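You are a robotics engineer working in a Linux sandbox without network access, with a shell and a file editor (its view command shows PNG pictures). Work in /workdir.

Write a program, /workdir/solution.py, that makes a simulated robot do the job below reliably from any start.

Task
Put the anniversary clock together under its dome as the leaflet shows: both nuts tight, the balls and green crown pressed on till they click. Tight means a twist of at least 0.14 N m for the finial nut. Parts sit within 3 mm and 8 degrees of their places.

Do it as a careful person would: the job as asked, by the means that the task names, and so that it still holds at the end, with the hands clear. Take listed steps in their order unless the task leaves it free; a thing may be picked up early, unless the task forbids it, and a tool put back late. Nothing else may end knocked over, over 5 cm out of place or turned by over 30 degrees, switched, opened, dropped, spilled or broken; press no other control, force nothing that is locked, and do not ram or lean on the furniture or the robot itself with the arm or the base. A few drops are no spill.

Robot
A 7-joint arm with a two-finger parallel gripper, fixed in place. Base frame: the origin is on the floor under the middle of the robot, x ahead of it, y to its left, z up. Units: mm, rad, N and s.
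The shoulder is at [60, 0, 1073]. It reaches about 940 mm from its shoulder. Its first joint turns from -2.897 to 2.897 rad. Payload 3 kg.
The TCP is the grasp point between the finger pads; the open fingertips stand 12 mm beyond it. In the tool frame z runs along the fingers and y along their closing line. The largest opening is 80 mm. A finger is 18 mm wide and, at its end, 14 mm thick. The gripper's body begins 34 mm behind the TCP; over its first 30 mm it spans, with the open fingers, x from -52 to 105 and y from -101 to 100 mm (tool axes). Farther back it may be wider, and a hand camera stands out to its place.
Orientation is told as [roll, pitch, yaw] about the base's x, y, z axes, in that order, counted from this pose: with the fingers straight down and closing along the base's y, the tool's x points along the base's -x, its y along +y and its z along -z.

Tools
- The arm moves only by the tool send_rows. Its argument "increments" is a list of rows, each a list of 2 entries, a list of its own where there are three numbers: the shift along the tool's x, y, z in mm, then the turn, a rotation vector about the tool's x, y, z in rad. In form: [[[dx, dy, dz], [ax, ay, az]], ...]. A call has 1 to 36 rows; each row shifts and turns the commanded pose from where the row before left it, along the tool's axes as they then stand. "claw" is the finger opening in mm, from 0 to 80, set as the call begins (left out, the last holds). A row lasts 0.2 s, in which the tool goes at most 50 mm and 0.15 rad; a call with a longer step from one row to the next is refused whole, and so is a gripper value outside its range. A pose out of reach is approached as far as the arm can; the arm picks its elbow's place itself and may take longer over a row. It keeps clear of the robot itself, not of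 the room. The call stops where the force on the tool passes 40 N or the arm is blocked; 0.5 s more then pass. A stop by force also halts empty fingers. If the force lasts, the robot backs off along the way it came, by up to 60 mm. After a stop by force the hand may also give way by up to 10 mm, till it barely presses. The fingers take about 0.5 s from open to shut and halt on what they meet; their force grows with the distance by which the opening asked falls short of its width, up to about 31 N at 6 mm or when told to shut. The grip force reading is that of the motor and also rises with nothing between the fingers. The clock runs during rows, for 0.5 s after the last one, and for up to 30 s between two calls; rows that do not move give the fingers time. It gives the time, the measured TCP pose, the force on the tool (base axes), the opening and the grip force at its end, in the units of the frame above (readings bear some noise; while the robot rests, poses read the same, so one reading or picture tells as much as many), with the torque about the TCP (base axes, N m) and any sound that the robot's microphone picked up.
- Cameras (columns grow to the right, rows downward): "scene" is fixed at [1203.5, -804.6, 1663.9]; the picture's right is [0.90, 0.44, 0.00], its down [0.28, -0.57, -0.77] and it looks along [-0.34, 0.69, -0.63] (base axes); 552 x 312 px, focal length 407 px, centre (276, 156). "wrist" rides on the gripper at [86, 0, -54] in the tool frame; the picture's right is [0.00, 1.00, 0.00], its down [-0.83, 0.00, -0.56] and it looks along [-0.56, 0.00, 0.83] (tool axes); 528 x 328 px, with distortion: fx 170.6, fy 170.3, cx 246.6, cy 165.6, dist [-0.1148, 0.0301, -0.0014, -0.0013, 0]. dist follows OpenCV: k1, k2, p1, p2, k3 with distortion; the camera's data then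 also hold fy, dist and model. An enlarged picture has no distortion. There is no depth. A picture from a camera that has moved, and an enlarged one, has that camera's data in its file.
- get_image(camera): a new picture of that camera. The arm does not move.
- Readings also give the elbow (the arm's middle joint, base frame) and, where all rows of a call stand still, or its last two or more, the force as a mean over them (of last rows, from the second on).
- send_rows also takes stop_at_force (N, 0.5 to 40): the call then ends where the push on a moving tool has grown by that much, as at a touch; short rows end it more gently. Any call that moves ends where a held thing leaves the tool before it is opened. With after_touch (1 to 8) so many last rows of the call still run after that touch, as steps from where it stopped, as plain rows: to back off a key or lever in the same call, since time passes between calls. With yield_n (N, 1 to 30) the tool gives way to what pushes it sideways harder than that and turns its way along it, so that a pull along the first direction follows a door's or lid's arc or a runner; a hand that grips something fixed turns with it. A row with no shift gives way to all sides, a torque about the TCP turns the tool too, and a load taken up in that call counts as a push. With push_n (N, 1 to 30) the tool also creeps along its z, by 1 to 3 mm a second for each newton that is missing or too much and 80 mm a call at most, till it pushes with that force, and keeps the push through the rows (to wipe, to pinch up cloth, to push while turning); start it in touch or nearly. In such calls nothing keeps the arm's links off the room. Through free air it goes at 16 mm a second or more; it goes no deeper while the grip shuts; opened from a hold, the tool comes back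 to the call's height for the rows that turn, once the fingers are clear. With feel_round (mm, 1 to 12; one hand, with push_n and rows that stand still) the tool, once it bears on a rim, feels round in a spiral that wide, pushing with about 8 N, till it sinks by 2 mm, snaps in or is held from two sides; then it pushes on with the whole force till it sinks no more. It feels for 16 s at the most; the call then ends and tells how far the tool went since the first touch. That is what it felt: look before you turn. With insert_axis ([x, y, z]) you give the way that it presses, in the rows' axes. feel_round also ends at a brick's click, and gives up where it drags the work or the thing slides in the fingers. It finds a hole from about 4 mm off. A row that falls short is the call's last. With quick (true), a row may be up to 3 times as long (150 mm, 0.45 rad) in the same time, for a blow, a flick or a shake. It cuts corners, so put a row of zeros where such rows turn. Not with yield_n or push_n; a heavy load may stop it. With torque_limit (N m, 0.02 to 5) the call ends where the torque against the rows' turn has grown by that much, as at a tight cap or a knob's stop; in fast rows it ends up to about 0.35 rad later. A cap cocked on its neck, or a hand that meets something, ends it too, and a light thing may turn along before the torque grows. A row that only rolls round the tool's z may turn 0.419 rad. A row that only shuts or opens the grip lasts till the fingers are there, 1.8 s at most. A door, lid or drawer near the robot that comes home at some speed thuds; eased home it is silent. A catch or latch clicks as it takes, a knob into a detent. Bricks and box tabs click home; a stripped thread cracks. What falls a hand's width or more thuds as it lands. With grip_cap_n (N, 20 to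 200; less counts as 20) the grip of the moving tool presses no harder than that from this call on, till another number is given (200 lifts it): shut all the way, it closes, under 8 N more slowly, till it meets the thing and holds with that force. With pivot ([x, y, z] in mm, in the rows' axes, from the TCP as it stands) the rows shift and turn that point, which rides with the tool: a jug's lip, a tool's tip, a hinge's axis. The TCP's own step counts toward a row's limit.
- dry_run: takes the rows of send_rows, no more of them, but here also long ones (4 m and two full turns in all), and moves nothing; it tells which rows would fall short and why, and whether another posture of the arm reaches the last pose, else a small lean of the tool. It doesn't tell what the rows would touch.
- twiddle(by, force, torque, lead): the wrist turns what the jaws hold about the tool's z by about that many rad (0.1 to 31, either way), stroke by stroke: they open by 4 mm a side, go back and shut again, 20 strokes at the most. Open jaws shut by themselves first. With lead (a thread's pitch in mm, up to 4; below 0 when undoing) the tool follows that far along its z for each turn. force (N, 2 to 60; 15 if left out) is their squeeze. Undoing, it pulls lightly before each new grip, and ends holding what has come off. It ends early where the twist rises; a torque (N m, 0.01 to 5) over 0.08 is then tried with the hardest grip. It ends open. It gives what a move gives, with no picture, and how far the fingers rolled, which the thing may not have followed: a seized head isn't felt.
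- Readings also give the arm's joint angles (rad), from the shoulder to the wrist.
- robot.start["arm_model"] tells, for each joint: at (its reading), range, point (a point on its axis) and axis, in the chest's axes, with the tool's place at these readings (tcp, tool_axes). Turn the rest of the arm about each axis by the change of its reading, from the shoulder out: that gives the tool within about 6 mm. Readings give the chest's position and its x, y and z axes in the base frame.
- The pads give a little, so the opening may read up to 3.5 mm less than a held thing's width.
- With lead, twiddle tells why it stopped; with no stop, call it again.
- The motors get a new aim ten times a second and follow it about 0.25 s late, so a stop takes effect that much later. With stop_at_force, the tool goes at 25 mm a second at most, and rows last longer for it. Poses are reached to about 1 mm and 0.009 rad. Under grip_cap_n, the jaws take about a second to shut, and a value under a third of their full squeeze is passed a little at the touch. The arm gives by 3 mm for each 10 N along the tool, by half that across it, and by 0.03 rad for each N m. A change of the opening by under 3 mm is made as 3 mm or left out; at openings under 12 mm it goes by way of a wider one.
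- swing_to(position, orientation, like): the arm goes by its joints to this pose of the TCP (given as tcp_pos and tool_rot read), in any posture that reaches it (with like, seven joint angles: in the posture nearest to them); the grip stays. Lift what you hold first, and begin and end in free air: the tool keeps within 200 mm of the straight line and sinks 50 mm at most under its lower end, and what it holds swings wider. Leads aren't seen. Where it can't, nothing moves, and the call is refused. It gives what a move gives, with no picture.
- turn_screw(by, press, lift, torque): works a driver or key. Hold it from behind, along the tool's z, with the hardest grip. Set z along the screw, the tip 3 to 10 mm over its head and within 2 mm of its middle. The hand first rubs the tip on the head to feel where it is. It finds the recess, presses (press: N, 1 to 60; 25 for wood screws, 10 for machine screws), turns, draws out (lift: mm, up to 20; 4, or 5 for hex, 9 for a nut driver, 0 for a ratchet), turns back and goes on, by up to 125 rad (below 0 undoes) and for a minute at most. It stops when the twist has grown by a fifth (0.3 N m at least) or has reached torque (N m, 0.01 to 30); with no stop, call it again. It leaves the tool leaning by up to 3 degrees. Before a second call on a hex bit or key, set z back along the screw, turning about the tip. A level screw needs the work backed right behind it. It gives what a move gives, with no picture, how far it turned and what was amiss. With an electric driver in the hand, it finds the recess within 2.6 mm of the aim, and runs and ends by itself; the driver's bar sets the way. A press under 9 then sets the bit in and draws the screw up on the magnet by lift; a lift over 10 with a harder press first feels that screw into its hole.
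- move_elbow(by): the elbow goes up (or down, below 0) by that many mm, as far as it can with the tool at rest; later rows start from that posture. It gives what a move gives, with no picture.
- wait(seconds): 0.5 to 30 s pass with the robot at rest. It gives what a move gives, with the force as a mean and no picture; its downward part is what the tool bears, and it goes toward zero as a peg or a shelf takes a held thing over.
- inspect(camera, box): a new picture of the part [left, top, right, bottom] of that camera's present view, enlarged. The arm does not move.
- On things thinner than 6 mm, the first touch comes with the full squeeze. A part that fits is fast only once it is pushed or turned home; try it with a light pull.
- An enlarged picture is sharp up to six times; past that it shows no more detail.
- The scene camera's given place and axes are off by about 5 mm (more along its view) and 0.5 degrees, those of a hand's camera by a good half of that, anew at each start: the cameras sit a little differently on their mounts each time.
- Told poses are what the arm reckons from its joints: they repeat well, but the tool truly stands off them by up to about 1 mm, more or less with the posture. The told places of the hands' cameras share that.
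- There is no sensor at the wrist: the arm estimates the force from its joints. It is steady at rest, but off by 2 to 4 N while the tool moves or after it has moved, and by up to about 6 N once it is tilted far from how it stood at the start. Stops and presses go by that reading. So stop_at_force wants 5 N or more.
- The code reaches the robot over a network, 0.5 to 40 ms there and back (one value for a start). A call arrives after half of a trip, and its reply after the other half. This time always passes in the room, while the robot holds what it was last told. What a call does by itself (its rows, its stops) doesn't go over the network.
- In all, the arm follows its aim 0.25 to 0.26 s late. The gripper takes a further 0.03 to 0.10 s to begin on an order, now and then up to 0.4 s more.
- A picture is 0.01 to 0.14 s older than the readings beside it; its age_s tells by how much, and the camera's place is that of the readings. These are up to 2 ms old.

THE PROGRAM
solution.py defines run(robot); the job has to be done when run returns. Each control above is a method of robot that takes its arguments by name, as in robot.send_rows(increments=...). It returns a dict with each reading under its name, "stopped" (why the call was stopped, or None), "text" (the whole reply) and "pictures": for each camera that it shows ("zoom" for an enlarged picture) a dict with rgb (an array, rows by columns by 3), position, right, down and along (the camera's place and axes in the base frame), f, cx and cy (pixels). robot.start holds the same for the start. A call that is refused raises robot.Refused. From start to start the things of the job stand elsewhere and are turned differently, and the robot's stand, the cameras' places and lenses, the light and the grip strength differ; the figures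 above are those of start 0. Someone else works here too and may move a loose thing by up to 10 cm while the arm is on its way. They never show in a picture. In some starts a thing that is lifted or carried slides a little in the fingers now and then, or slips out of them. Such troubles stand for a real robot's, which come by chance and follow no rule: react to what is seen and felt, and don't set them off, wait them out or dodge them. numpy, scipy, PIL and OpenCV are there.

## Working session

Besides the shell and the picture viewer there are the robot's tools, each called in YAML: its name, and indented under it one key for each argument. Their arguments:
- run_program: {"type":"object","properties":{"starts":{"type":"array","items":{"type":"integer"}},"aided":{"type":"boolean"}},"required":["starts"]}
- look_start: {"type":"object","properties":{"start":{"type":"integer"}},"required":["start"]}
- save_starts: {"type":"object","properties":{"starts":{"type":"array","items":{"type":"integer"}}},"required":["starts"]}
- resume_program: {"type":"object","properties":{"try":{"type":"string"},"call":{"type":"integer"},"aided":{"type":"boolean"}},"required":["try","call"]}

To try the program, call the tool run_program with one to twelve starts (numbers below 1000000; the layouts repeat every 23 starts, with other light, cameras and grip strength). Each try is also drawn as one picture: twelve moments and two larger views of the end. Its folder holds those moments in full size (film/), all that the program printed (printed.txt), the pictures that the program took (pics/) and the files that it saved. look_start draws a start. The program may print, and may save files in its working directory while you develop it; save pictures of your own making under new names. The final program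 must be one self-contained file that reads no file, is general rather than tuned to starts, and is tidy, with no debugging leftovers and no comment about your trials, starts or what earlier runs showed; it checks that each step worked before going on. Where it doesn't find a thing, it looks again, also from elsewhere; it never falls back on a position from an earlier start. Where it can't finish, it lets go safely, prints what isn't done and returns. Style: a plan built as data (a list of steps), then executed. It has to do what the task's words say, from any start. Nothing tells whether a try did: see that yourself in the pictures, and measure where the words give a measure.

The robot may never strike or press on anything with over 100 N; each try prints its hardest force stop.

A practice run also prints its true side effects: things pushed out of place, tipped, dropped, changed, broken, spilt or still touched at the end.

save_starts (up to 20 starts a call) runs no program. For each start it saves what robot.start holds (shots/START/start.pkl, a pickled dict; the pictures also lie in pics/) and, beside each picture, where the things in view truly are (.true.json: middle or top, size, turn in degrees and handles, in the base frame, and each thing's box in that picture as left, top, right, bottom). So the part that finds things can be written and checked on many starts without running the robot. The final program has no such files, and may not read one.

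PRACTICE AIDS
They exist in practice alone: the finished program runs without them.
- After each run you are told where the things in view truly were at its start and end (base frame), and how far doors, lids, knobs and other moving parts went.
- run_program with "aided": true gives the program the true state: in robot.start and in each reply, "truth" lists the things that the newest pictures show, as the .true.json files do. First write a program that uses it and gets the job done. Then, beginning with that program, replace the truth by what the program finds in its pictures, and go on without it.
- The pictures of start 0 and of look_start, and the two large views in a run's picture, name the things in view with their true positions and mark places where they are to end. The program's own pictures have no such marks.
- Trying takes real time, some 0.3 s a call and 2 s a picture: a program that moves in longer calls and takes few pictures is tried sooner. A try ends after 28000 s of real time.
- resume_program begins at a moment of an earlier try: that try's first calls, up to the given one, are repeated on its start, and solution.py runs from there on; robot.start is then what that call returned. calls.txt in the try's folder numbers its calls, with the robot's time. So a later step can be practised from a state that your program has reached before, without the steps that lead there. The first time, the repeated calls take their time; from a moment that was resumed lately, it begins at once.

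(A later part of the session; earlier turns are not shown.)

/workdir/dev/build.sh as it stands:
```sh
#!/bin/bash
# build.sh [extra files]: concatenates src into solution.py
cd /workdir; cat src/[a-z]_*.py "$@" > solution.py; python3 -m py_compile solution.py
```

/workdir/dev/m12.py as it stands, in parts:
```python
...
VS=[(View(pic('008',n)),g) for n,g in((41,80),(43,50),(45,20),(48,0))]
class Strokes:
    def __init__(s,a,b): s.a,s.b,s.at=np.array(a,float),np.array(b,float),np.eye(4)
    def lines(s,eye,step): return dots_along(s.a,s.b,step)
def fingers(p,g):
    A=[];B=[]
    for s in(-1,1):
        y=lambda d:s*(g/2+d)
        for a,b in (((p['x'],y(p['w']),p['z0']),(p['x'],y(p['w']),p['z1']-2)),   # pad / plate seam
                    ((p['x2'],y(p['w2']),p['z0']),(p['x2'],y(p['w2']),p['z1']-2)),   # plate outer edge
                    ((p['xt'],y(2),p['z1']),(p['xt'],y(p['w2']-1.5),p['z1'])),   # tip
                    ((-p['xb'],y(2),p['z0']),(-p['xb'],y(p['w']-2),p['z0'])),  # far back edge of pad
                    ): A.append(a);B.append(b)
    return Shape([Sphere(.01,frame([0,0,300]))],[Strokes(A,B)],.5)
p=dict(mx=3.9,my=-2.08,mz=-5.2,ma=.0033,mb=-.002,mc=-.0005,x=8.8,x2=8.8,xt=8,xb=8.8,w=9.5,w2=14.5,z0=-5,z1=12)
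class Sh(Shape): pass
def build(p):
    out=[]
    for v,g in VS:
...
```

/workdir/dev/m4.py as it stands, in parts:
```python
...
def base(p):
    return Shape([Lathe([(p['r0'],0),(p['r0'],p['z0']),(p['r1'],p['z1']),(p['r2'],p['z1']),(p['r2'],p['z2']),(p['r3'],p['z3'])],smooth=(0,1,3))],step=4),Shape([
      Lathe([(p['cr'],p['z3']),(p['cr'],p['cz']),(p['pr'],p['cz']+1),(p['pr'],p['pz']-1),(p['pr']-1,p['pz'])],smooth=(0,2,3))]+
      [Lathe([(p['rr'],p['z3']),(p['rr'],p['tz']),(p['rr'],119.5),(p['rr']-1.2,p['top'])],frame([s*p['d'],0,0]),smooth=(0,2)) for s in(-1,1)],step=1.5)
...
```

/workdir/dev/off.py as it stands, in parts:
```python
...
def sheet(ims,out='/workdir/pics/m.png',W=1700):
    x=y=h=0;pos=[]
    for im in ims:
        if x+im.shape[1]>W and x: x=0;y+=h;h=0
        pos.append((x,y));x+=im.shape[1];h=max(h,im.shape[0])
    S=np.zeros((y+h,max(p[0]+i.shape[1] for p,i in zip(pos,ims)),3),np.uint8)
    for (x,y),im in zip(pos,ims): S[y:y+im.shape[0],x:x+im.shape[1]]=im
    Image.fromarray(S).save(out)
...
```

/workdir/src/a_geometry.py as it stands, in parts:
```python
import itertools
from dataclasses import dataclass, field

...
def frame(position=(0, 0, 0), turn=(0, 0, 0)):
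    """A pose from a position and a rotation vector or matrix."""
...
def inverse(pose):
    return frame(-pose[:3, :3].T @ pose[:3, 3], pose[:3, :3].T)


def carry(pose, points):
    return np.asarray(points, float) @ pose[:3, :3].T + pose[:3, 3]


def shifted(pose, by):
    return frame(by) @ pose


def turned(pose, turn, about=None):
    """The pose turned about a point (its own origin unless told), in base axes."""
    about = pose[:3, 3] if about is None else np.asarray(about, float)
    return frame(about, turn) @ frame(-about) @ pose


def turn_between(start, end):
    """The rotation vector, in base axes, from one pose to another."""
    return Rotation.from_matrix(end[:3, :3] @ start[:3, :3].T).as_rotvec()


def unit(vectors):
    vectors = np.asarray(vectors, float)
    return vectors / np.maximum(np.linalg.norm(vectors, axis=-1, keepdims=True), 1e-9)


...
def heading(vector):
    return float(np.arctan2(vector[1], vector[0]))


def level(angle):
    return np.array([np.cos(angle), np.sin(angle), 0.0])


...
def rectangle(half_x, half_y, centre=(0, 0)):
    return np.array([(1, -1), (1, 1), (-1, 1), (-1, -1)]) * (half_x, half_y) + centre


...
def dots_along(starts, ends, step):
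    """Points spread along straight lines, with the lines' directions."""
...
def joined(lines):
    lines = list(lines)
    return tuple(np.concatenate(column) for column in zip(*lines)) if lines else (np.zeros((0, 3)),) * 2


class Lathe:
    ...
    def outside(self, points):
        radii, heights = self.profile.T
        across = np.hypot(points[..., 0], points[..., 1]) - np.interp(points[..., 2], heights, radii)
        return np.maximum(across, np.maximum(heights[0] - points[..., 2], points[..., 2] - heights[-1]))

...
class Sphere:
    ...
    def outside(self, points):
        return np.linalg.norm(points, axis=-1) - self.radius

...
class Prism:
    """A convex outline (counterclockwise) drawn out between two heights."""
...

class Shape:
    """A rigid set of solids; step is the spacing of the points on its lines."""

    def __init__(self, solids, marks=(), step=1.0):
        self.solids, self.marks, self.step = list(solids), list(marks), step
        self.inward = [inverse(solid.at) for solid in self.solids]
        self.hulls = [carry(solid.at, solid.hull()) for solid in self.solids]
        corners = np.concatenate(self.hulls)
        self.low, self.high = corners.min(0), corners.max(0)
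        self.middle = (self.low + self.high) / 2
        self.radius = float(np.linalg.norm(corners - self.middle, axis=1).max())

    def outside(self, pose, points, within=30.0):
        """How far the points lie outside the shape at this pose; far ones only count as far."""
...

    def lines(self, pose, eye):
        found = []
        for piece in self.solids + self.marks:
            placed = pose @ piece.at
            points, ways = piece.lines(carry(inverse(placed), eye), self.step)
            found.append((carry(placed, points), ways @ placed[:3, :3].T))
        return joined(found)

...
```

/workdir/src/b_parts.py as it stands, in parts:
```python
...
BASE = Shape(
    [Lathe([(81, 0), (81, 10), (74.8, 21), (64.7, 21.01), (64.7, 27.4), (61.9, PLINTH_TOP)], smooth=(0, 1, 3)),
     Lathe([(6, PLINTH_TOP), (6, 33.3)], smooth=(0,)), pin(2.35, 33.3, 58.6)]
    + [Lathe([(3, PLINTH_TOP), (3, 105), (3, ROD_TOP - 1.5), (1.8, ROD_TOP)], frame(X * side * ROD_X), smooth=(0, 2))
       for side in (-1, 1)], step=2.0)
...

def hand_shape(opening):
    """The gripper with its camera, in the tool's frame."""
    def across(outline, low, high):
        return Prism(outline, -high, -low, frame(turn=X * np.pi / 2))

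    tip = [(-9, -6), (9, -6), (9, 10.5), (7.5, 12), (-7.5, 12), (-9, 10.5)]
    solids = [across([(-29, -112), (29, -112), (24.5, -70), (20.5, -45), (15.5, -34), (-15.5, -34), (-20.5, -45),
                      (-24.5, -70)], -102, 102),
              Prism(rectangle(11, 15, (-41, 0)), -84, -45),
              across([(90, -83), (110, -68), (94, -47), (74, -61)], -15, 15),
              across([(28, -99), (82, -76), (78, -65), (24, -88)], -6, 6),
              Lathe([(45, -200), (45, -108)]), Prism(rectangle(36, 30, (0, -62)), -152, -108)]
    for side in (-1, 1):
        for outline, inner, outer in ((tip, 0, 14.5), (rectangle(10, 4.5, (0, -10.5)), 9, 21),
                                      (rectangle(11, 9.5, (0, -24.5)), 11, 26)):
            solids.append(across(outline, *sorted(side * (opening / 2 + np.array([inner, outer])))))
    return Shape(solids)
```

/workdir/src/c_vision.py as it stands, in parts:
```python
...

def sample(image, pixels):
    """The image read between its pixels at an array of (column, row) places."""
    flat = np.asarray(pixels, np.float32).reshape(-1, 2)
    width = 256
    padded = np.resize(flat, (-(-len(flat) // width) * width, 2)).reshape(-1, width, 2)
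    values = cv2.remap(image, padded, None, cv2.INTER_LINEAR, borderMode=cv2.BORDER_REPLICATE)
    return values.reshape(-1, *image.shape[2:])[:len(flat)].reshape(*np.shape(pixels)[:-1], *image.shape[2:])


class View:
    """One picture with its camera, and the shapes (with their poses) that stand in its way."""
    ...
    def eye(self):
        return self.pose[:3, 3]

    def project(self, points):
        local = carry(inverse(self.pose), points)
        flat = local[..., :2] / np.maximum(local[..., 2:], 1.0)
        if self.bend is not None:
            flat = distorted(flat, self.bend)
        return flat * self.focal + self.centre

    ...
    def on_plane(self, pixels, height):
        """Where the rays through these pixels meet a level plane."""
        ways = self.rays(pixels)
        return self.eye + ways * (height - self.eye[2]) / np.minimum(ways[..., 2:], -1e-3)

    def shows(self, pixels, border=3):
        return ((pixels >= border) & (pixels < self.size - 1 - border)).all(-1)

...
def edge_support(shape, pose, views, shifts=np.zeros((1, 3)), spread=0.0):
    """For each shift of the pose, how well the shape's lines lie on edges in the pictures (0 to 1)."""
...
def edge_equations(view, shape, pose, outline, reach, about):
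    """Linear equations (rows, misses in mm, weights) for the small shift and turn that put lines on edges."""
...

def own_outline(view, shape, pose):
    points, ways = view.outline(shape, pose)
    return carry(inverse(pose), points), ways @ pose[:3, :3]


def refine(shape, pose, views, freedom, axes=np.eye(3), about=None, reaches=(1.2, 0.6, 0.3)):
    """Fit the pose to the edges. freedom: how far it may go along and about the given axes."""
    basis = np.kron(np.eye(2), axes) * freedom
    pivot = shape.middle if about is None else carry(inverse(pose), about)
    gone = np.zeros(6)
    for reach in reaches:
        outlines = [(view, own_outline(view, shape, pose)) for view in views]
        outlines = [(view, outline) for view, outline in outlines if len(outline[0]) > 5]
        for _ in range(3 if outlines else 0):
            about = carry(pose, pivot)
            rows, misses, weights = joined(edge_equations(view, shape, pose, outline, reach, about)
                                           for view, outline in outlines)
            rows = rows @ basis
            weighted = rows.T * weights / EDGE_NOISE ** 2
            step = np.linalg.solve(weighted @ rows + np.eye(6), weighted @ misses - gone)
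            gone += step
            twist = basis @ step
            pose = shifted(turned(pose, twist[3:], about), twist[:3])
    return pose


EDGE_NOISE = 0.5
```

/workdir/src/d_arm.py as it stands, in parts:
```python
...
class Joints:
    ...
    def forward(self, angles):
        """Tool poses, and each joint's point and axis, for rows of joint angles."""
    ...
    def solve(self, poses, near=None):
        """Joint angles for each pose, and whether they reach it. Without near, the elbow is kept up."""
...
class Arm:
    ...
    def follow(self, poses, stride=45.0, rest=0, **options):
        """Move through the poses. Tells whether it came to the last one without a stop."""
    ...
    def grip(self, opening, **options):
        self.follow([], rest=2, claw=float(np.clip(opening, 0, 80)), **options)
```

View /workdir/pics/m.png

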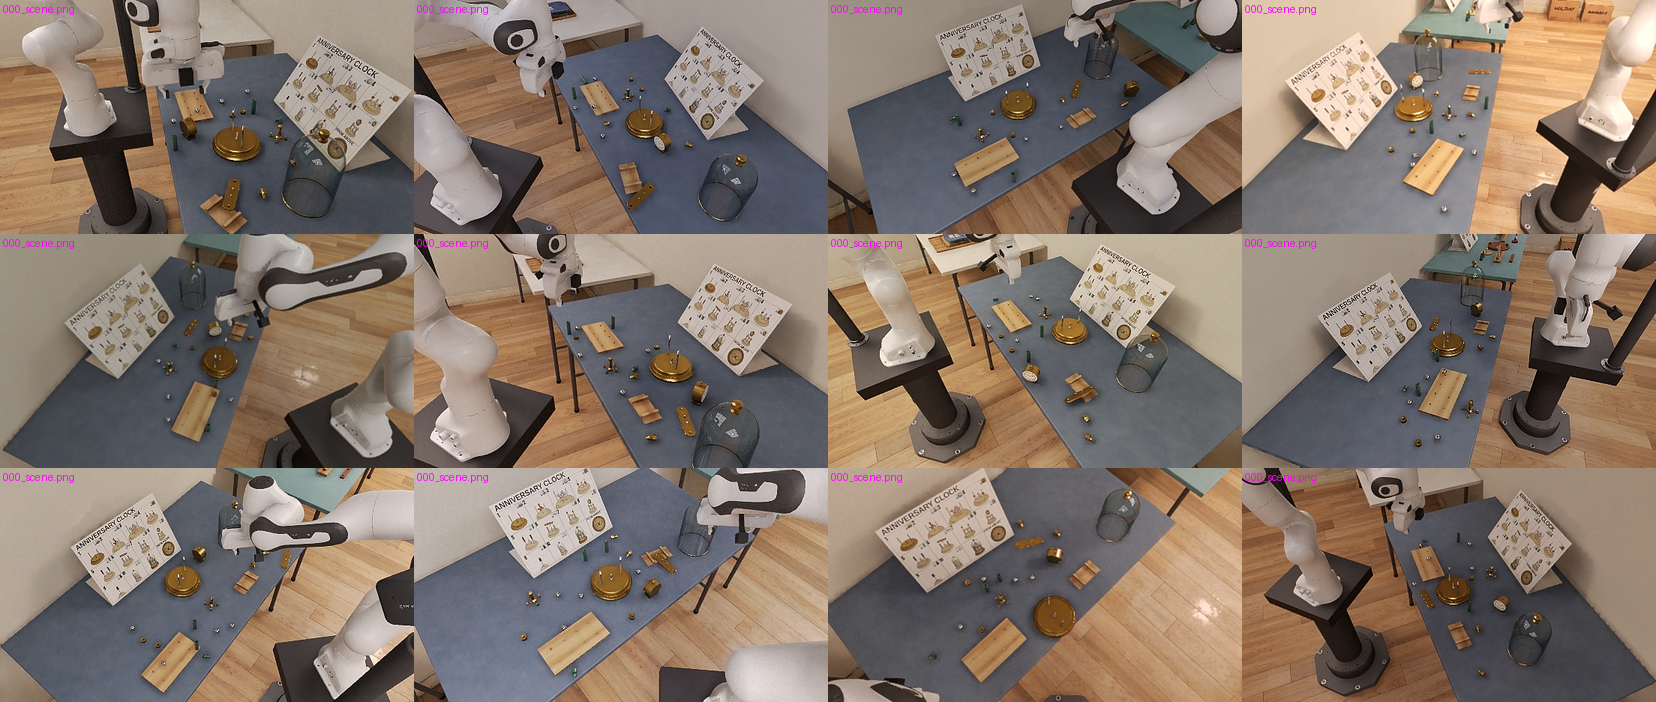

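```bash
cd /workdir/dev && python3 - <<'E'
from off import *
for s in range(0,25,2):
    d=pickle.load(open(f'../shots/{s}/start.pkl','rb'))
    T=frame(d['tcp_pos'],Rotation.from_euler('xyz',d['tool_rot']).as_matrix()@HAND_DOWN)
    w=d['pictures']['wrist'];M=inverse(T)@View(w).told
    print(s,M[:3,3],M[:3,2]*1000,M[:3,0]*1000,w['f'],w['cx'],w['cy'],w['dist'],w['rgb'].shape,d['grip_width'])
print(d['tool_rot'],d['tcp_pos'],w['position'],w['along'],d['joint angles'])
L=pickle.load(open(glob.glob('../runs/009*/log.pkl')[0],'rb'))
Ms=np.array([inverse(d['T'])@View(d).told for d in L if d['tag']=='raw'])
print(Ms[:,:3,3].mean(0),Ms[:,:3,3].std(0),Ms[:,:3,2].mean(0)*1000,Ms[:,:3,2].std(0)*1000,Ms[:,:3,0].mean(0)*1000)
E
```

```text
0 [ 86.11   0.1  -53.23] [-563.6     0.71  826.05] [  -0.04 1000.     -0.88] 170.6 246.6 165.6 [-0.11  0.03 -0.   -0.    0.  ] (328, 528, 3) 80.0
2 [ 86.1   0.  -53.6] [-562.38    1.6   826.88] [   0.81 1000.     -1.39] 170.6 246.6 165.6 [-0.11  0.03 -0.   -0.    0.  ] (328, 528, 3) 80.1
4 [ 86.    -0.16 -53.8 ] [-562.38    0.94  826.88] [   1.17 1000.     -0.34] 170.6 246.6 165.6 [-0.11  0.03 -0.   -0.    0.  ] (328, 528, 3) 79.9
6 [ 86.2  -0.2 -53.6] [-562.8     0.19  826.6 ] [   1.19 1000.      0.58] 170.6 246.6 165.6 [-0.11  0.03 -0.   -0.    0.  ] (328, 528, 3) 80.0
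8 [ 86.4    0.11 -53.3 ] [-564.1     0.47  825.7 ] [  -0.57 1000.     -0.96] 170.6 246.6 165.6 [-0.11  0.03 -0.   -0.    0.  ] (328, 528, 3) 79.9
10 [ 86.2   -0.19 -53.8 ] [-561.9    -0.93  827.2 ] [  -1.32 1000.      0.22] 170.6 246.6 165.6 [-0.11  0.03 -0.   -0.    0.  ] (328, 528, 3) 80.0
12 [ 85.89   0.3  -53.67] [-563.83    0.08  825.89] [  -1.47 1000.     -1.1 ] 170.6 246.6 165.6 [-0.11  0.03 -0.   -0.    0.  ] (328, 528, 3) 80.0
14 [ 86.4  -0.4 -53.7] [-563.05    1.13  826.42] [   0.57 1000.     -0.98] 170.6 246.6 165.6 [-0.11  0.03 -0.   -0.    0.  ] (328, 528, 3) 80.0
16 [ 86.1  -0.1 -53.7] [-561.79   -0.19  827.28] [   0.67 1000.      0.69] 170.6 246.6 165.6 [-0.11  0.03 -0.   -0.    0.  ] (328, 528, 3) 80.0
18 [ 86.1   -0.19 -53.9 ] [-563.62   -1.16  826.03] [  -0.61 1000.      0.98] 170.6 246.6 165.6 [-0.11  0.03 -0.   -0.    0.  ] (328, 528, 3) 80.0
20 [ 86.4   -0.23 -53.6 ] [-561.9     0.04  827.2 ] [  -0.21 1000.     -0.19] 170.6 246.6 165.6 [-0.11  0.03 -0.   -0.    0.  ] (328, 528, 3) 80.1
22 [ 85.9    0.33 -53.4 ] [-563.36    0.49  826.21] [   0.55 1000.     -0.22] 170.6 246.6 165.6 [-0.11  0.03 -0.   -0.    0.  ] (328, 528, 3) 79.9
24 [ 86.5   0.  -53.8] [-561.31    0.15  827.61] [   0.13 1000.     -0.09] 170.6 246.6 165.6 [-0.11  0.03 -0.   -0.    0.  ] (328, 528, 3) 79.9
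[0.0, 0.0, 0.0] [395.2, 223.5, 1038.2] [ 308.7  223.5 1092. ] [ 0.56  0.   -0.83] [0.588, -0.403, 0.0, 2.58, 0.0, 0.965, 0.588]
[ 86.43   0.04 -53.6 ] [0.18 0.13 0.2 ] [-562.3    -0.88  826.93] [0.37 0.6  0.25] [   0.19 1000.      1.2 ]
```

```bash
cd /workdir/dev && python3 - <<'E'
from off import *
for s,px in ((1,(176,115)),(7,(488,197)),(13,(31,135)),(15,(488,151))):
    d=pickle.load(open(f'../shots/{s}/start.pkl','rb'))
    v=View(d['pictures']['scene']);print(s,v.on_plane(np.array(px),745))
for s in range(23):
    d=pickle.load(open(f'../shots/{s}/start.pkl','rb'))
    v=View(d['pictures']['scene'])
    az=np.radians(np.arange(-170,171,2));r=np.arange(350,901,25)
    P=np.stack([60+np.cos(az)[:,None]*r,np.sin(az)[:,None]*r,np.full((len(az),len(r)),740)],-1)
    px=v.project(P);t=sample(v.tones,px);blue=(t[...,1]<-0.05)&v.shows(px)&(t[...,2]<0.1)
    k=blue.mean(1)>0.25
    c=v.on_plane(v.centre,740)
    print(s,np.degrees(az[k].min()),np.degrees(az[k].max()),k.sum()*2,np.median(t[blue],0),np.degrees(heading(c-(60,0,0))).round(),gap(c,(60,0)))
E
```

```text
1 [-163.3   170.07  745.  ]
7 [-87.55 129.91 745.  ]
13 [-178.4   207.34  745.  ]
15 [-173.73   39.8   745.  ]
0 -12.000000000000002 74.0 88 [ 4.66 -0.22 -0.06] 18.0 673.9330818764527
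1 34.0 118.00000000000001 84 [ 4.56 -0.13 -0.03] 82.0 441.39363435439367
2 -20.0 76.0 98 [ 4.76 -0.21 -0.04] 21.0 528.4898520069562
3 10.0 96.00000000000001 88 [ 4.6  -0.24 -0.08] 57.0 607.2339468496687
4 -6.000000000000001 84.0 92 [ 4.55 -0.11 -0.03] 40.0 641.1893575699062
5 -56.0 72.0 130 [ 4.49 -0.17 -0.05] 22.0 449.16551772975265
6 -2.0 98.0 98 [ 4.63 -0.15 -0.02] 47.0 577.2190383699127Traceback (most recent call last):
  File "<stdin>", line 13, in <module>
    return umr_minimum(a, axis, None, out, keepdims, initial, where)
ValueError: zero-size array to reduction operation minimum which has no identity
```

```bash
cd /workdir
cat > dev/c1.py <<'E'

import pickle
def run(robot):
    arm=Arm(robot);log=[]
    def keep(r,tag):
        p=list(r['pictures'].values())[0];log.append(dict(p,T=arm.pose.copy(),tag=tag,g=arm.opening,q=arm.angles))
        for t in r.get('truth',[]): truth[(t['name'],tuple(t['centre']))]=t
    truth={(t['name'],tuple(t['centre'])):t for t in robot.start['truth']}
    def zoom(box,tag): keep(robot.inspect(camera='wrist',box=[int(b) for b in box]),tag)
    def go(pose):
        q=arm.joints.solve(pose)[0][0]
        n=int(np.abs(q-arm.angles).max()/0.05)+1
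        path=list(arm.joints.forward(np.linspace(arm.angles,q,n+1)[1:-1])[0]) if n>1 else []
        ok=arm.follow(path+[pose]);print(ok,np.round(q,2),np.round(arm.angles-q,2))
    v=View(robot.start['pictures']['scene'])
    az=np.radians(np.arange(-170,171,2));r=np.arange(350,901,25)
    P=np.stack([60+np.cos(az)[:,None]*r,np.sin(az)[:,None]*r,np.full((len(az),len(r)),740)],-1)
    px=v.project(P);t=sample(v.tones,px)[...,1];ok=v.shows(px)
    k=((t<np.percentile(t[ok],10)+0.13)&ok).mean(1)>0.25
    lo,hi=az[k].min()+0.2,az[k].max()-0.2
    A=np.linspace(lo,hi,int(np.ceil((hi-lo)/0.45))+1);print(np.degrees(A))
    here=heading(arm.pose[:3,3]-(60,0,0))
    if abs(here-A[-1])<abs(here-A[0]): A=A[::-1]
    up=arm.pose.copy();up[2,3]=1130;arm.follow([up])
    def hand(p,yaw,pitch): return frame(p,Z*yaw)@frame(turn=Y*pitch)@frame(turn=HAND_DOWN)
    for i,a in enumerate(A):
        go(hand(level(a)*585+(60,0,1130),a,0.3))
        keep(robot.get_image(camera='wrist'),'wide')
        for x in (47,247):
            for y in (0,120): zoom([x,y,x+200,y+124],'tile')
        if i==1:
            for x in (115,268): zoom([x,195,x+110,195+68],'finger')
            arm.grip(24);zoom([192,195,302,195+68],'finger');arm.grip(80)
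    b=np.array([t for t in truth.values() if t['name']=='clock base'][0]['centre']);a=heading(b-(60,0,0))
    for yaw,pitch in ((0,0),(1.1,0.0),(-1.1,0.0),(0,-0.3)):
        T=hand([0,0,0],a+yaw,pitch);T[:3,3]=b-T[:3,:3]@(np.array([86,0,-54])+np.array([-.5625,0,.827])*370)
        T[2,3]=max(T[2,3],1040)
        go(T);keep(robot.get_image(camera='wrist'),'basewide')
        u,w=View(log[-1]).project(b-(0,0,15));zoom([u-64,w-40,u+64,w+40],'base')
    pickle.dump(dict(log=log,truth=list(truth.values()),start={k:v for k,v in robot.start.items()}),open('log.pkl','wb'))
E
dev/build.sh dev/c1.py
```

```text
(no output)
```

run_program:
  starts: [0,7]
  aided: true

```text
start 0: the program ran to its end; ended at 44 s after 43 calls; force stops 0; side effects: none; picture: runs/010_start0/film.png
truly, at the start (base frame, mm): clock base middle [721.0, 271.0, 801.0], turned 122.0 degrees; pendulum middle [677.0, 453.0, 769.0], turned 3.0 degrees; pillar foot middle [508.0, 337.0, 757.0], turned -94.0 degrees; clock pillar middle [716.0, 73.0, 771.0], turned 119.0 degrees; pillar foot middle [418.0, 231.0, 746.0], turned 28.0 degrees; clock pillar middle [560.0, 345.0, 771.0], turned 138.0 degrees; clock platform middle [909.0, -203.0, 747.0], turned 10.0 degrees; clock movement middle [638.0, 118.0, 781.0], turned 69.0 degrees; glass dome middle [897.0, 148.0, 860.0], turned -161.0 degrees; pendulum ball middle [391.0, 497.0, 749.0], turned -166.0 degrees; pendulum ball middle [403.0, 276.0, 749.0], turned -1.0 degrees; finial nut middle [554.0, 184.0, 749.0], turned 8.0 degrees; finial nut middle [788.0, 74.0, 749.0], turned 129.0 degrees; clock parts board middle [452.0, 325.0, 749.0], turned -45.0 degrees
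truly, at the end (base frame, mm): clock base middle [721.0, 271.0, 801.0], turned 122.0 degrees; pendulum middle [677.0, 453.0, 769.0], turned 3.0 degrees; pillar foot middle [508.0, 337.0, 757.0], turned -94.0 degrees; clock pillar middle [716.0, 73.0, 771.0], turned 119.0 degrees; pillar foot middle [418.0, 231.0, 746.0], turned 28.0 degrees; clock pillar middle [560.0, 345.0, 771.0], turned 138.0 degrees; clock platform middle [909.0, -203.0, 747.0], turned 10.0 degrees; clock movement middle [638.0, 118.0, 781.0], turned 69.0 degrees; glass dome middle [897.0, 148.0, 860.0], turned -161.0 degrees; pendulum ball middle [391.0, 497.0, 749.0], turned -166.0 degrees; pendulum ball middle [403.0, 276.0, 749.0], turned -1.0 degrees; pendulum ball middle [504.0, 151.0, 749.0], turned 106.0 degrees; pendulum ball middle [542.0, 532.0, 749.0], turned -133.0 degrees; finial nut middle [554.0, 184.0, 749.0], turned 8.0 degrees; finial nut middle [788.0, 74.0, 749.0], turned 129.0 degrees; clock crown middle [626.0, 361.0, 748.0], turned -22.0 degrees
[-0.5408441 20.4863853 41.5136147 62.5408441]
True [ 1.09  0.29 -0.    1.49 -0.    1.66  0.  ] [ 0.06  0.   -0.07  0.    0.02  0.   -0.01]
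True [ 0.72  0.29 -0.    1.49 -0.    1.66 -0.  ] [ 0.23  0.01 -0.27 -0.01  0.07  0.01 -0.05]
True [ 0.36  0.29 -0.    1.49 -0.    1.66 -0.  ] [ 0.39  0.03 -0.47 -0.    0.12  0.01 -0.09]
True [-0.01  0.29 -0.    1.49 -0.    1.66 -0.  ] [ 0.49  0.04 -0.6   0.    0.16  0.01 -0.12]
True [ 0.39  0.15 -0.    1.93 -0.    1.07 -0.  ] [ 0.36  0.01 -0.37 -0.    0.06  0.   -0.04]
True [ 0.23  0.38 -0.    1.59 -0.    1.17 -1.26] [ 0.28  0.02 -0.34 -0.01  0.15  0.01 -0.09]
True [ 0.55  0.38 -0.    1.59 -0.    1.17  1.26] [ 0.49  0.06 -0.59 -0.01  0.26  0.03 -0.15]
True [ 0.39 -0.16 -0.    2.43 -0.    0.57 -0.  ] [ 0.54 -0.03 -0.54 -0.   -0.17  0.01  0.12]

start 7: the program ran to its end; ended at 56 s after 62 calls; force stops 0; side effects: none; picture: runs/010_start7/film.png
truly, at the start (base frame, mm): clock base middle [491.0, 624.0, 801.0], turned -138.0 degrees; pendulum middle [377.0, 516.0, 769.0], turned -127.0 degrees; pillar foot middle [315.0, 799.0, 746.0], turned 104.0 degrees; clock pillar middle [324.0, 628.0, 771.0], turned 18.0 degrees; pillar foot middle [367.0, 689.0, 746.0], turned 120.0 degrees; clock pillar middle [338.0, 354.0, 771.0], turned 65.0 degrees; clock platform middle [609.0, 190.0, 747.0], turned -120.0 degrees; clock movement middle [651.0, 537.0, 781.0], turned -83.0 degrees; glass dome middle [724.0, 426.0, 860.0], turned -130.0 degrees; pendulum ball middle [241.0, 736.0, 749.0], turned 143.0 degrees; pendulum ball middle [146.0, 553.0, 749.0], turned 147.0 degrees; pendulum ball middle [207.0, 763.0, 749.0], turned -119.0 degrees; pendulum ball middle [8.0, 756.0, 749.0], turned 41.0 degrees; finial nut middle [542.0, 484.0, 749.0], turned -36.0 degrees; finial nut middle [326.0, 439.0, 749.0], turned -151.0 degrees; clock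 crown middle [245.0, 534.0, 748.0], turned -80.0 degrees
truly, at the end (base frame, mm): clock base middle [491.0, 624.0, 801.0], turned -138.0 degrees; pendulum middle [377.0, 516.0, 769.0], turned -127.0 degrees; pillar foot middle [315.0, 799.0, 746.0], turned 104.0 degrees; clock pillar middle [324.0, 628.0, 771.0], turned 18.0 degrees; pillar foot middle [367.0, 689.0, 746.0], turned 120.0 degrees; clock pillar middle [338.0, 354.0, 771.0], turned 65.0 degrees; clock platform middle [609.0, 190.0, 747.0], turned -120.0 degrees; clock movement middle [651.0, 537.0, 781.0], turned -83.0 degrees; glass dome middle [724.0, 426.0, 860.0], turned -130.0 degrees; pendulum ball middle [241.0, 736.0, 749.0], turned 143.0 degrees; pendulum ball middle [146.0, 553.0, 749.0], turned 147.0 degrees; pendulum ball middle [207.0, 763.0, 749.0], turned -119.0 degrees; pendulum ball middle [8.0, 756.0, 749.0], turned 41.0 degrees; finial nut middle [542.0, 484.0, 749.0], turned -36.0 degrees; finial nut middle [326.0, 439.0, 749.0], turned -151.0 degrees; clock crown middle [245.0, 534.0, 748.0], turned -80.0 degrees
[-62.5408441 -38.0272294 -13.5136147  11.         35.5136147  60.0272294
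  84.5408441]
True [ 1.48  0.29 -0.    1.49  0.    1.66 -0.  ] [-0.35  0.02  0.42  0.   -0.11  0.    0.08]
True [ 1.05  0.29 -0.    1.49  0.    1.66 -0.  ] [-0.2   0.01  0.24 -0.   -0.06  0.    0.04]
True [ 0.62  0.29 -0.    1.49  0.    1.66 -0.  ] [ 0.01  0.   -0.02 -0.    0.    0.   -0.01]
True [ 0.19  0.29 -0.    1.49 -0.    1.66 -0.  ] [ 0.16  0.   -0.2   0.01  0.05 -0.01 -0.04]
True [-0.24  0.29 -0.    1.49 -0.    1.66 -0.  ] [ 0.31  0.02 -0.37  0.    0.1   0.   -0.07]
True [-0.66  0.29 -0.    1.49  0.    1.66 -0.  ] [ 0.5   0.05 -0.61 -0.    0.16  0.01 -0.12]
True [-1.09  0.29 -0.    1.49  0.    1.66 -0.  ] [ 0.63  0.09 -0.77 -0.    0.22  0.02 -0.16]
True [ 0.97  0.28 -0.    1.74  0.    1.12 -0.  ] [-0.13  0.    0.14  0.   -0.05 -0.    0.03]
True [ 0.81  0.54 -0.    1.35  0.    1.25 -1.25] [-0.18  0.02  0.24 -0.01 -0.13  0.01  0.07]
True [ 1.12  0.54 -0.    1.35  0.    1.25  1.25] [ 0.02  0.   -0.03  0.    0.01 -0.   -0.01]
True [ 0.97 -0.03 -0.    2.29  0.    0.58 -0.  ] [-0.04  0.    0.04 -0.   -0.    0.    0.  ]
```

```bash
cd /workdir/dev && cat >> off.py <<'E'
def load(run): return pickle.load(open(glob.glob(f'/workdir/runs/{run}/log.pkl')[0],'rb'))
E
python3 - <<'E'
from off import *
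D=load('010_start0');L=D['log']
print([(d['tag'],d['rgb'].shape[:2]) for d in L][:14])
T=[d['rgb'][::-1,::-1] for d in L if d['tag']=='tile']
ims=[cv2.resize(t,None,fx=.8,fy=.8,interpolation=cv2.INTER_AREA) for t in (T[11],T[10],T[7],T[6],T[9],T[8],T[5],T[4])]
ims+=[cv2.resize(d['rgb'][::-1,::-1],None,fx=.8,fy=.8,interpolation=cv2.INTER_AREA) for d in L if d['tag'] in('finger',)]+[cv2.resize([d for d in L if d['tag']=='base'][1]['rgb'][::-1,::-1],None,fx=.8,fy=.8)]
sheet(ims)
E
```

```text
[('wide', (328, 528)), ('tile', (328, 528)), ('tile', (328, 528)), ('tile', (328, 528)), ('tile', (328, 528)), ('wide', (328, 528)), ('tile', (328, 528)), ('tile', (328, 528)), ('tile', (328, 528)), ('tile', (328, 528)), ('finger', (328, 528)), ('finger', (328, 528)), ('finger', (328, 528)), ('wide', (328, 528))]
```

View /workdir/pics/m.png

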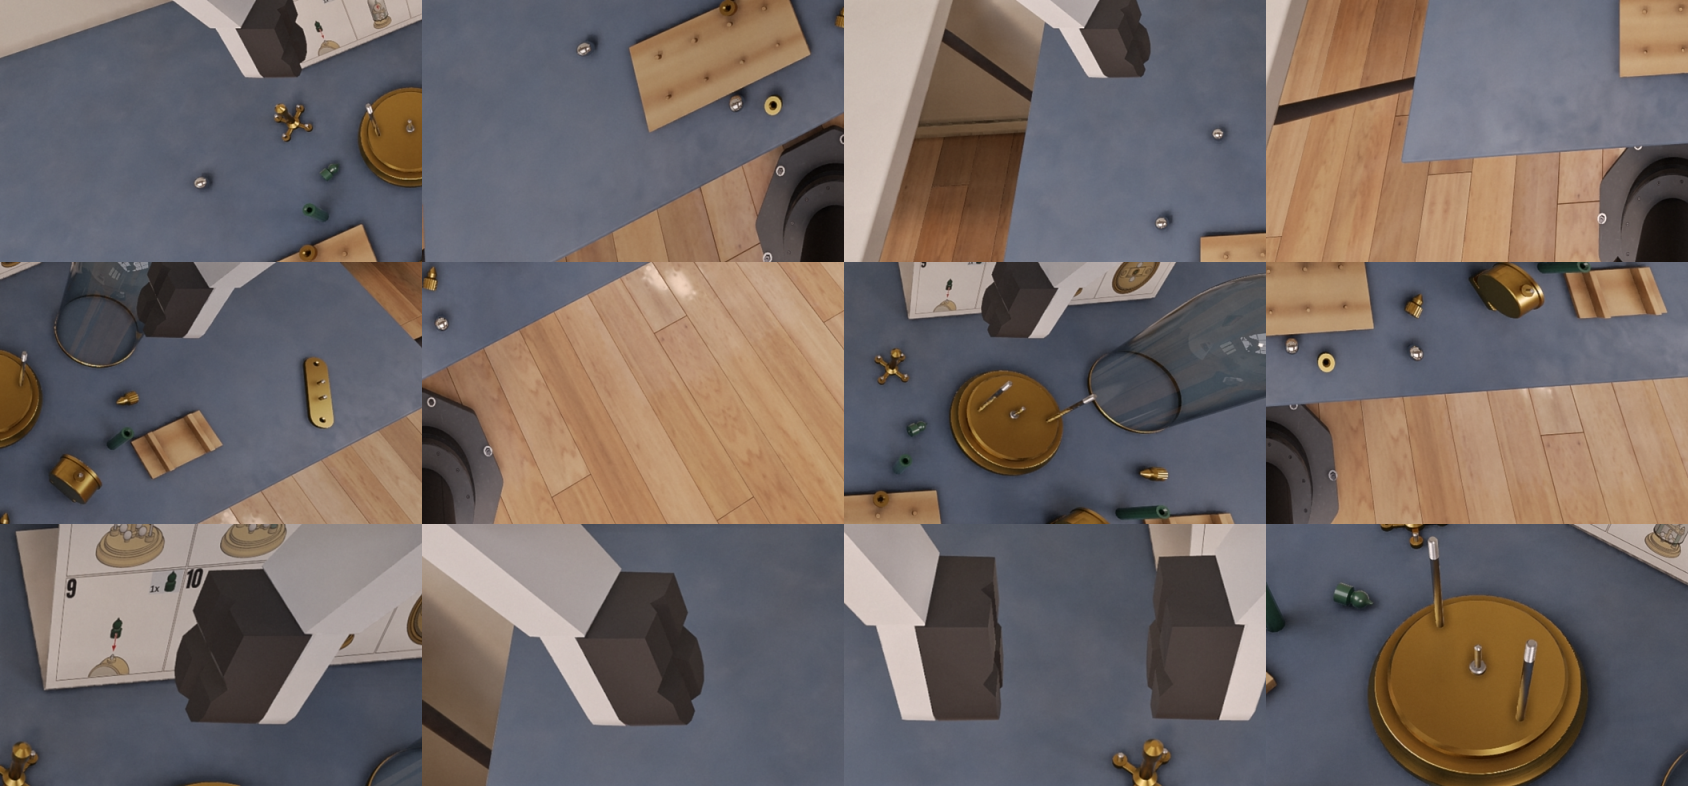

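```bash
cd /workdir && python3 - <<'E'
import re
p='src/a_geometry.py';s=open(p).read()
s=s.replace('''class Shape:
    """A rigid set of solids; step is the spacing of the points on its lines."""

    def __init__(self, solids, marks=(), step=1.0):
        self.solids, self.marks, self.step = list(solids), list(marks), step
''','''class Strokes:
    """Visible straight lines, each given by its two ends."""

    def __init__(self, ends):
        self.ends, self.at = np.array(ends, float), np.eye(4)

    def lines(self, eye, step):
        return dots_along(self.ends[:, 0], self.ends[:, 1], step)


class Shape:
    """A rigid set of solids; step is the spacing of the points on its lines."""

    def __init__(self, solids, marks=(), step=1.0, marks_only=False):
        self.solids, self.step = list(solids), step
        self.drawn = list(marks) if marks_only else self.solids + list(marks)
''')
s=s.replace("for piece in self.solids + self.marks:","for piece in self.drawn:")
s=s.replace('''    def lines(self, pose, eye):
        found = []''','''    @functools.cached_property
    def skin(self):
        """Points spread over the surface."""
        spacing, here = 2 * self.step, np.eye(4)
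        axes = [np.arange(low - spacing / 3, high + spacing, spacing) for low, high in zip(self.low, self.high)]
        points = np.stack(np.meshgrid(*axes), -1).reshape(-1, 3)
        points = points[np.abs(self.outside(here, points)) < 0.55 * spacing]
        slopes = unit(np.stack([self.outside(here, points + 0.1 * axis) - self.outside(here, points - 0.1 * axis)
                                for axis in np.eye(3)], 1))
        points = points - slopes * self.outside(here, points)[:, None]
        return np.r_[points[np.abs(self.outside(here, points)) < 0.3], np.concatenate(self.hulls)]

    def lines(self, pose, eye):
        found = []''')
s=s.replace("import itertools\n","import functools\nimport itertools\n")
open(p,'w').write(s)
p='src/b_parts.py';s=open(p).read()
s=s.replace('''

def hand_shape(opening):''','''
FINGERS = {side: Shape([Prism(rectangle(7, 4, (0, side * 5)), -4, 11)], [Strokes(np.array([
    [(8.87, 9.45, -4.87), (8.87, 9.45, 10)], [(9.17, 14.32, -4.87), (9.17, 14.32, 10)],
    [(7.37, 2, 12), (7.37, 12.8, 12)], [(-7.67, 2, -4.87), (-7.67, 7.45, -4.87)]]) * (1, side, 1))], 0.5, True)
    for side in (-1, 1)}


@functools.cache
def hand_shape(opening):''')
open(p,'w').write(s)
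E
cat > src/e_camera.py <<'E'


# ---------------------------------------------------------------------------
# The hand's camera
# ---------------------------------------------------------------------------

def grid(*axes):
    return np.stack(np.meshgrid(*axes, indexing="ij"), -1).reshape(-1, len(axes))


class Camera:
    """Takes pictures from the hand, and learns how the camera truly sits on its mount."""

    SMALLEST_BOX = 88

    def __init__(self, robot, arm):
        self.robot, self.arm = robot, arm
        self.lens = View(robot.start["pictures"]["wrist"])
        self.mounts = [inverse(arm.pose) @ self.lens.told]
        self.error = np.eye(4)
        self.finger_sightings = []

    @property
    def mount(self):
        """The camera's told pose in the tool's frame, as a mean over all readings."""
        mounts = np.array(self.mounts)
        return frame(mounts[:, :3, 3].mean(0), Rotation.from_matrix(mounts[:, :3, :3]).mean().as_matrix())

    def tool_in(self, view):
        return view.told @ inverse(self.mount)

    def take(self, box=None):
        """The whole picture, or a box of it enlarged."""
        if box is None:
            picture = self.robot.get_image(camera="wrist")["pictures"]["wrist"]
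        else:
            picture = self.robot.inspect(camera="wrist", box=[int(edge) for edge in box])["pictures"]["zoom"]
        view = View(picture, self.error)
        if box is None:
            self.mounts.append(inverse(self.arm.pose) @ view.told)
        view.screens = [(hand_shape(round(self.arm.opening)), self.tool_in(view))]
        return view

    def pixels_from(self, tool, points):
        self.lens.pose = tool @ self.mount @ self.error
        return self.lens.project(points)

    def aimed_at(self, points, border=8):
        """An enlarged picture of the part of the view that holds these points."""
        pixels = np.clip(self.pixels_from(self.arm.pose, points), 0, self.lens.size)
        low, high = pixels.min(0) - border, pixels.max(0) + border
        form = self.lens.size / self.lens.size[0]
        size = np.minimum(form * max(((high - low) / form).max(), self.SMALLEST_BOX), self.lens.size)
        corner = np.clip((low + high - size) / 2, 0, self.lens.size - size)
        return self.take([*corner, *(corner + size)])

    def sight_fingers(self):
        """Picture the empty fingers as they now stand."""
        for side, finger in FINGERS.items():
            place = frame(Y * side * self.arm.opening / 2)
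            view = self.aimed_at(carry(self.arm.pose @ place, finger.hulls[0]), 20)
            view.screens = []
            self.finger_sightings.append((view, finger, self.tool_in(view) @ place))

    def find_fingers(self):
        """A first value for the mount's error: the shift that lays the fingers' lines on their edges."""
        shifts = grid(*[np.arange(-7, 7.1, 0.5)] * 2, np.arange(-9, 9.1, 0.75))
        support = sum(edge_support(finger, pose, [view], -shifts @ view.pose[:3, :3].T, 0.3)
                      for view, finger, pose in self.finger_sightings)
        self.error = self.error @ frame(shifts[np.argmax(support)])

    def calibrate(self, base_pose=np.eye(4), base_views=()):
        """Fit the mount's error, and with it the base's pose, to the edges of the fingers and the base."""
        freedom = np.array([2, 2, 2, 0.004, 0.004, 0.004, 5, 5, 5, 0.05])
        gone = np.r_[np.zeros(3), turn_between(np.eye(4), self.error), np.zeros(4)] / freedom
        for reach in np.repeat((1.0, 0.5, 0.25), 3):
            equations = []
            for view, shape, pose in self.finger_sightings + [(view, BASE, base_pose) for view in base_views]:
                view.pose, loose = view.told @ self.error, shape is BASE
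                rows, misses, weights = edge_equations(view, shape, pose, own_outline(view, shape, pose),
                                                       reach * (2 if loose else 1), view.eye)
                spin = rows[:, 5] + np.cross(view.eye - pose[:3, 3], rows[:, :3])[:, 2]
                rows = np.c_[-rows @ np.kron(np.eye(2), view.pose[:3, :3]), loose * np.c_[rows[:, :3], spin]]
                equations.append((rows * freedom, misses, weights * (0.1 if loose else 1)))
            step = damped_step(*joined(equations), gone)
            gone, step = gone + step, step * freedom
            self.error = self.error @ frame(step[:3], step[3:6])
            base_pose = shifted(turned(base_pose, Z * step[9]), step[6:9])
        return base_pose
E
python3 - <<'E'
p='/workdir/src/c_vision.py';s=open(p).read()
s=s.replace('''            rows = rows @ basis
            weighted = rows.T * weights / EDGE_NOISE ** 2
            step = np.linalg.solve(weighted @ rows + np.eye(6), weighted @ misses - gone)
''','''            step = damped_step(rows @ basis, misses, weights, gone)
''')
s=s.replace('''

EDGE_NOISE = 0.5
''','')
s=s.replace('''def own_outline(''','''def damped_step(rows, misses, weights, gone):
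    """Solve edge equations for unknowns that are expected to stay within 1 of where they began."""
    weighted = rows.T * weights / EDGE_NOISE ** 2
    return np.linalg.solve(weighted @ rows + np.eye(len(gone)), weighted @ misses - gone)


def own_outline(''')
s=s.replace('''def sample(image''','''EDGE_NOISE = 0.4


def sample(image''',1)
open(p,'w').write(s)
E
cat >> dev/off.py <<'E'
class Fake: pass
def truth_pose(t,shape):
    R=Rotation.from_euler('ZY',[t['yaw'],t['tilt']],degrees=True).as_matrix()
    return frame(np.array(t['centre'])-R@shape.middle,R)
def fake_camera(D):
    r=Fake();r.start=D['start'];arm=Arm(r);cam=Camera(r,arm)
    cam.mounts+=[inverse(d['T'])@View(d).told for d in D['log'] if 'wide' in d['tag']]
    for d in D['log']:
        if d['tag']=='finger':
            v=View(d)
            for side,f in FINGERS.items():
                pose=cam.tool_in(v)@frame(Y*side*d['g']/2)
                if v.shows(v.project(carry(pose,f.middle))): cam.finger_sightings.append((View(d),f,pose))
    return cam
E
cat > dev/t1.py <<'E'
from off import *
import time
np.set_printoptions(precision=2)
for run in sys.argv[1:]:
    D=load(run);cam=fake_camera(D);t0=time.time()
    cam.find_fingers();print(cam.error[:3,3],time.time()-t0)
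    cam.calibrate();print(cam.error[:3,3],1000*turn_between(np.eye(4),cam.error))
    t=[t for t in D['truth'] if t['name']=='clock base'][0];P=truth_pose(t,BASE)
    V=[View(d,cam.error) for d in D['log'] if d['tag']=='base']
    P=refine(BASE,P,V,[3,3,3,0,0,.05],reaches=(3,1.5))
    P=cam.calibrate(P,V);print(cam.error[:3,3],1000*turn_between(np.eye(4),cam.error),time.time()-t0)
    print('base',P[:3,3],np.degrees(heading(P[:3,0])),t['centre'],t['yaw'])
    for v in V:
        v.pose=v.told@cam.error
        Q=refine(BASE,P,[v],[3,3,3,.0,.0,.05]);print('  ',Q[:3,3]-P[:3,3],1000*turn_between(P,Q),edge_support(BASE,Q,[v]))
    print([edge_support(f,p,[v]).round(2) for v,f,p in cam.finger_sightings])
E
cd dev && python3 t1.py 010_start0 010_start7
```

```text
[3.   3.   6.75] 0.282184362411499
[2.82 1.68 5.06] [ 0.52 -0.24  2.29]
[2.64 1.43 5.18] [-2.12  1.28  1.38] 1.1784300804138184
base [720.87 270.55 739.6 ] 121.5562866848317 [721.0, 271.0, 801.0] 122.0
   [-0.09  0.08  0.44] [  0.     0.   -13.16] [0.81]
   [ 0.   -0.27  0.62] [ 0.    0.   -2.12] [0.85]
   [ 0.04 -0.03 -0.07] [0.   0.   2.05] [0.84]
   [-0.48 -0.28  0.23] [ 0.    0.   -5.89] [0.81]
[array([0.89]), array([0.93]), array([0.94]), array([0.95])]
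[ 0.5  -3.   -3.75] 0.2273273468017578
[ 0.31 -2.36 -2.29] [ 0.43  2.05 -0.62]
[ 0.34 -2.65 -2.14] [-2.55  2.08 -0.11] 1.1662325859069824
base [490.49 622.89 738.66] -138.0723479882644 [491.0, 624.0, 801.0] -138.0
   [-0.03  0.14  0.17] [ 0.    0.   -0.24] [0.82]
   [ 0.01 -0.13  0.2 ] [ 0.    0.   -4.64] [0.81]
   [ 0.08 -0.   -0.29] [0.   0.   1.32] [0.82]
   [ 0.12 -0.15 -0.07] [0.   0.   4.22] [0.8]
[array([0.94]), array([0.94]), array([0.88]), array([0.95])]
```

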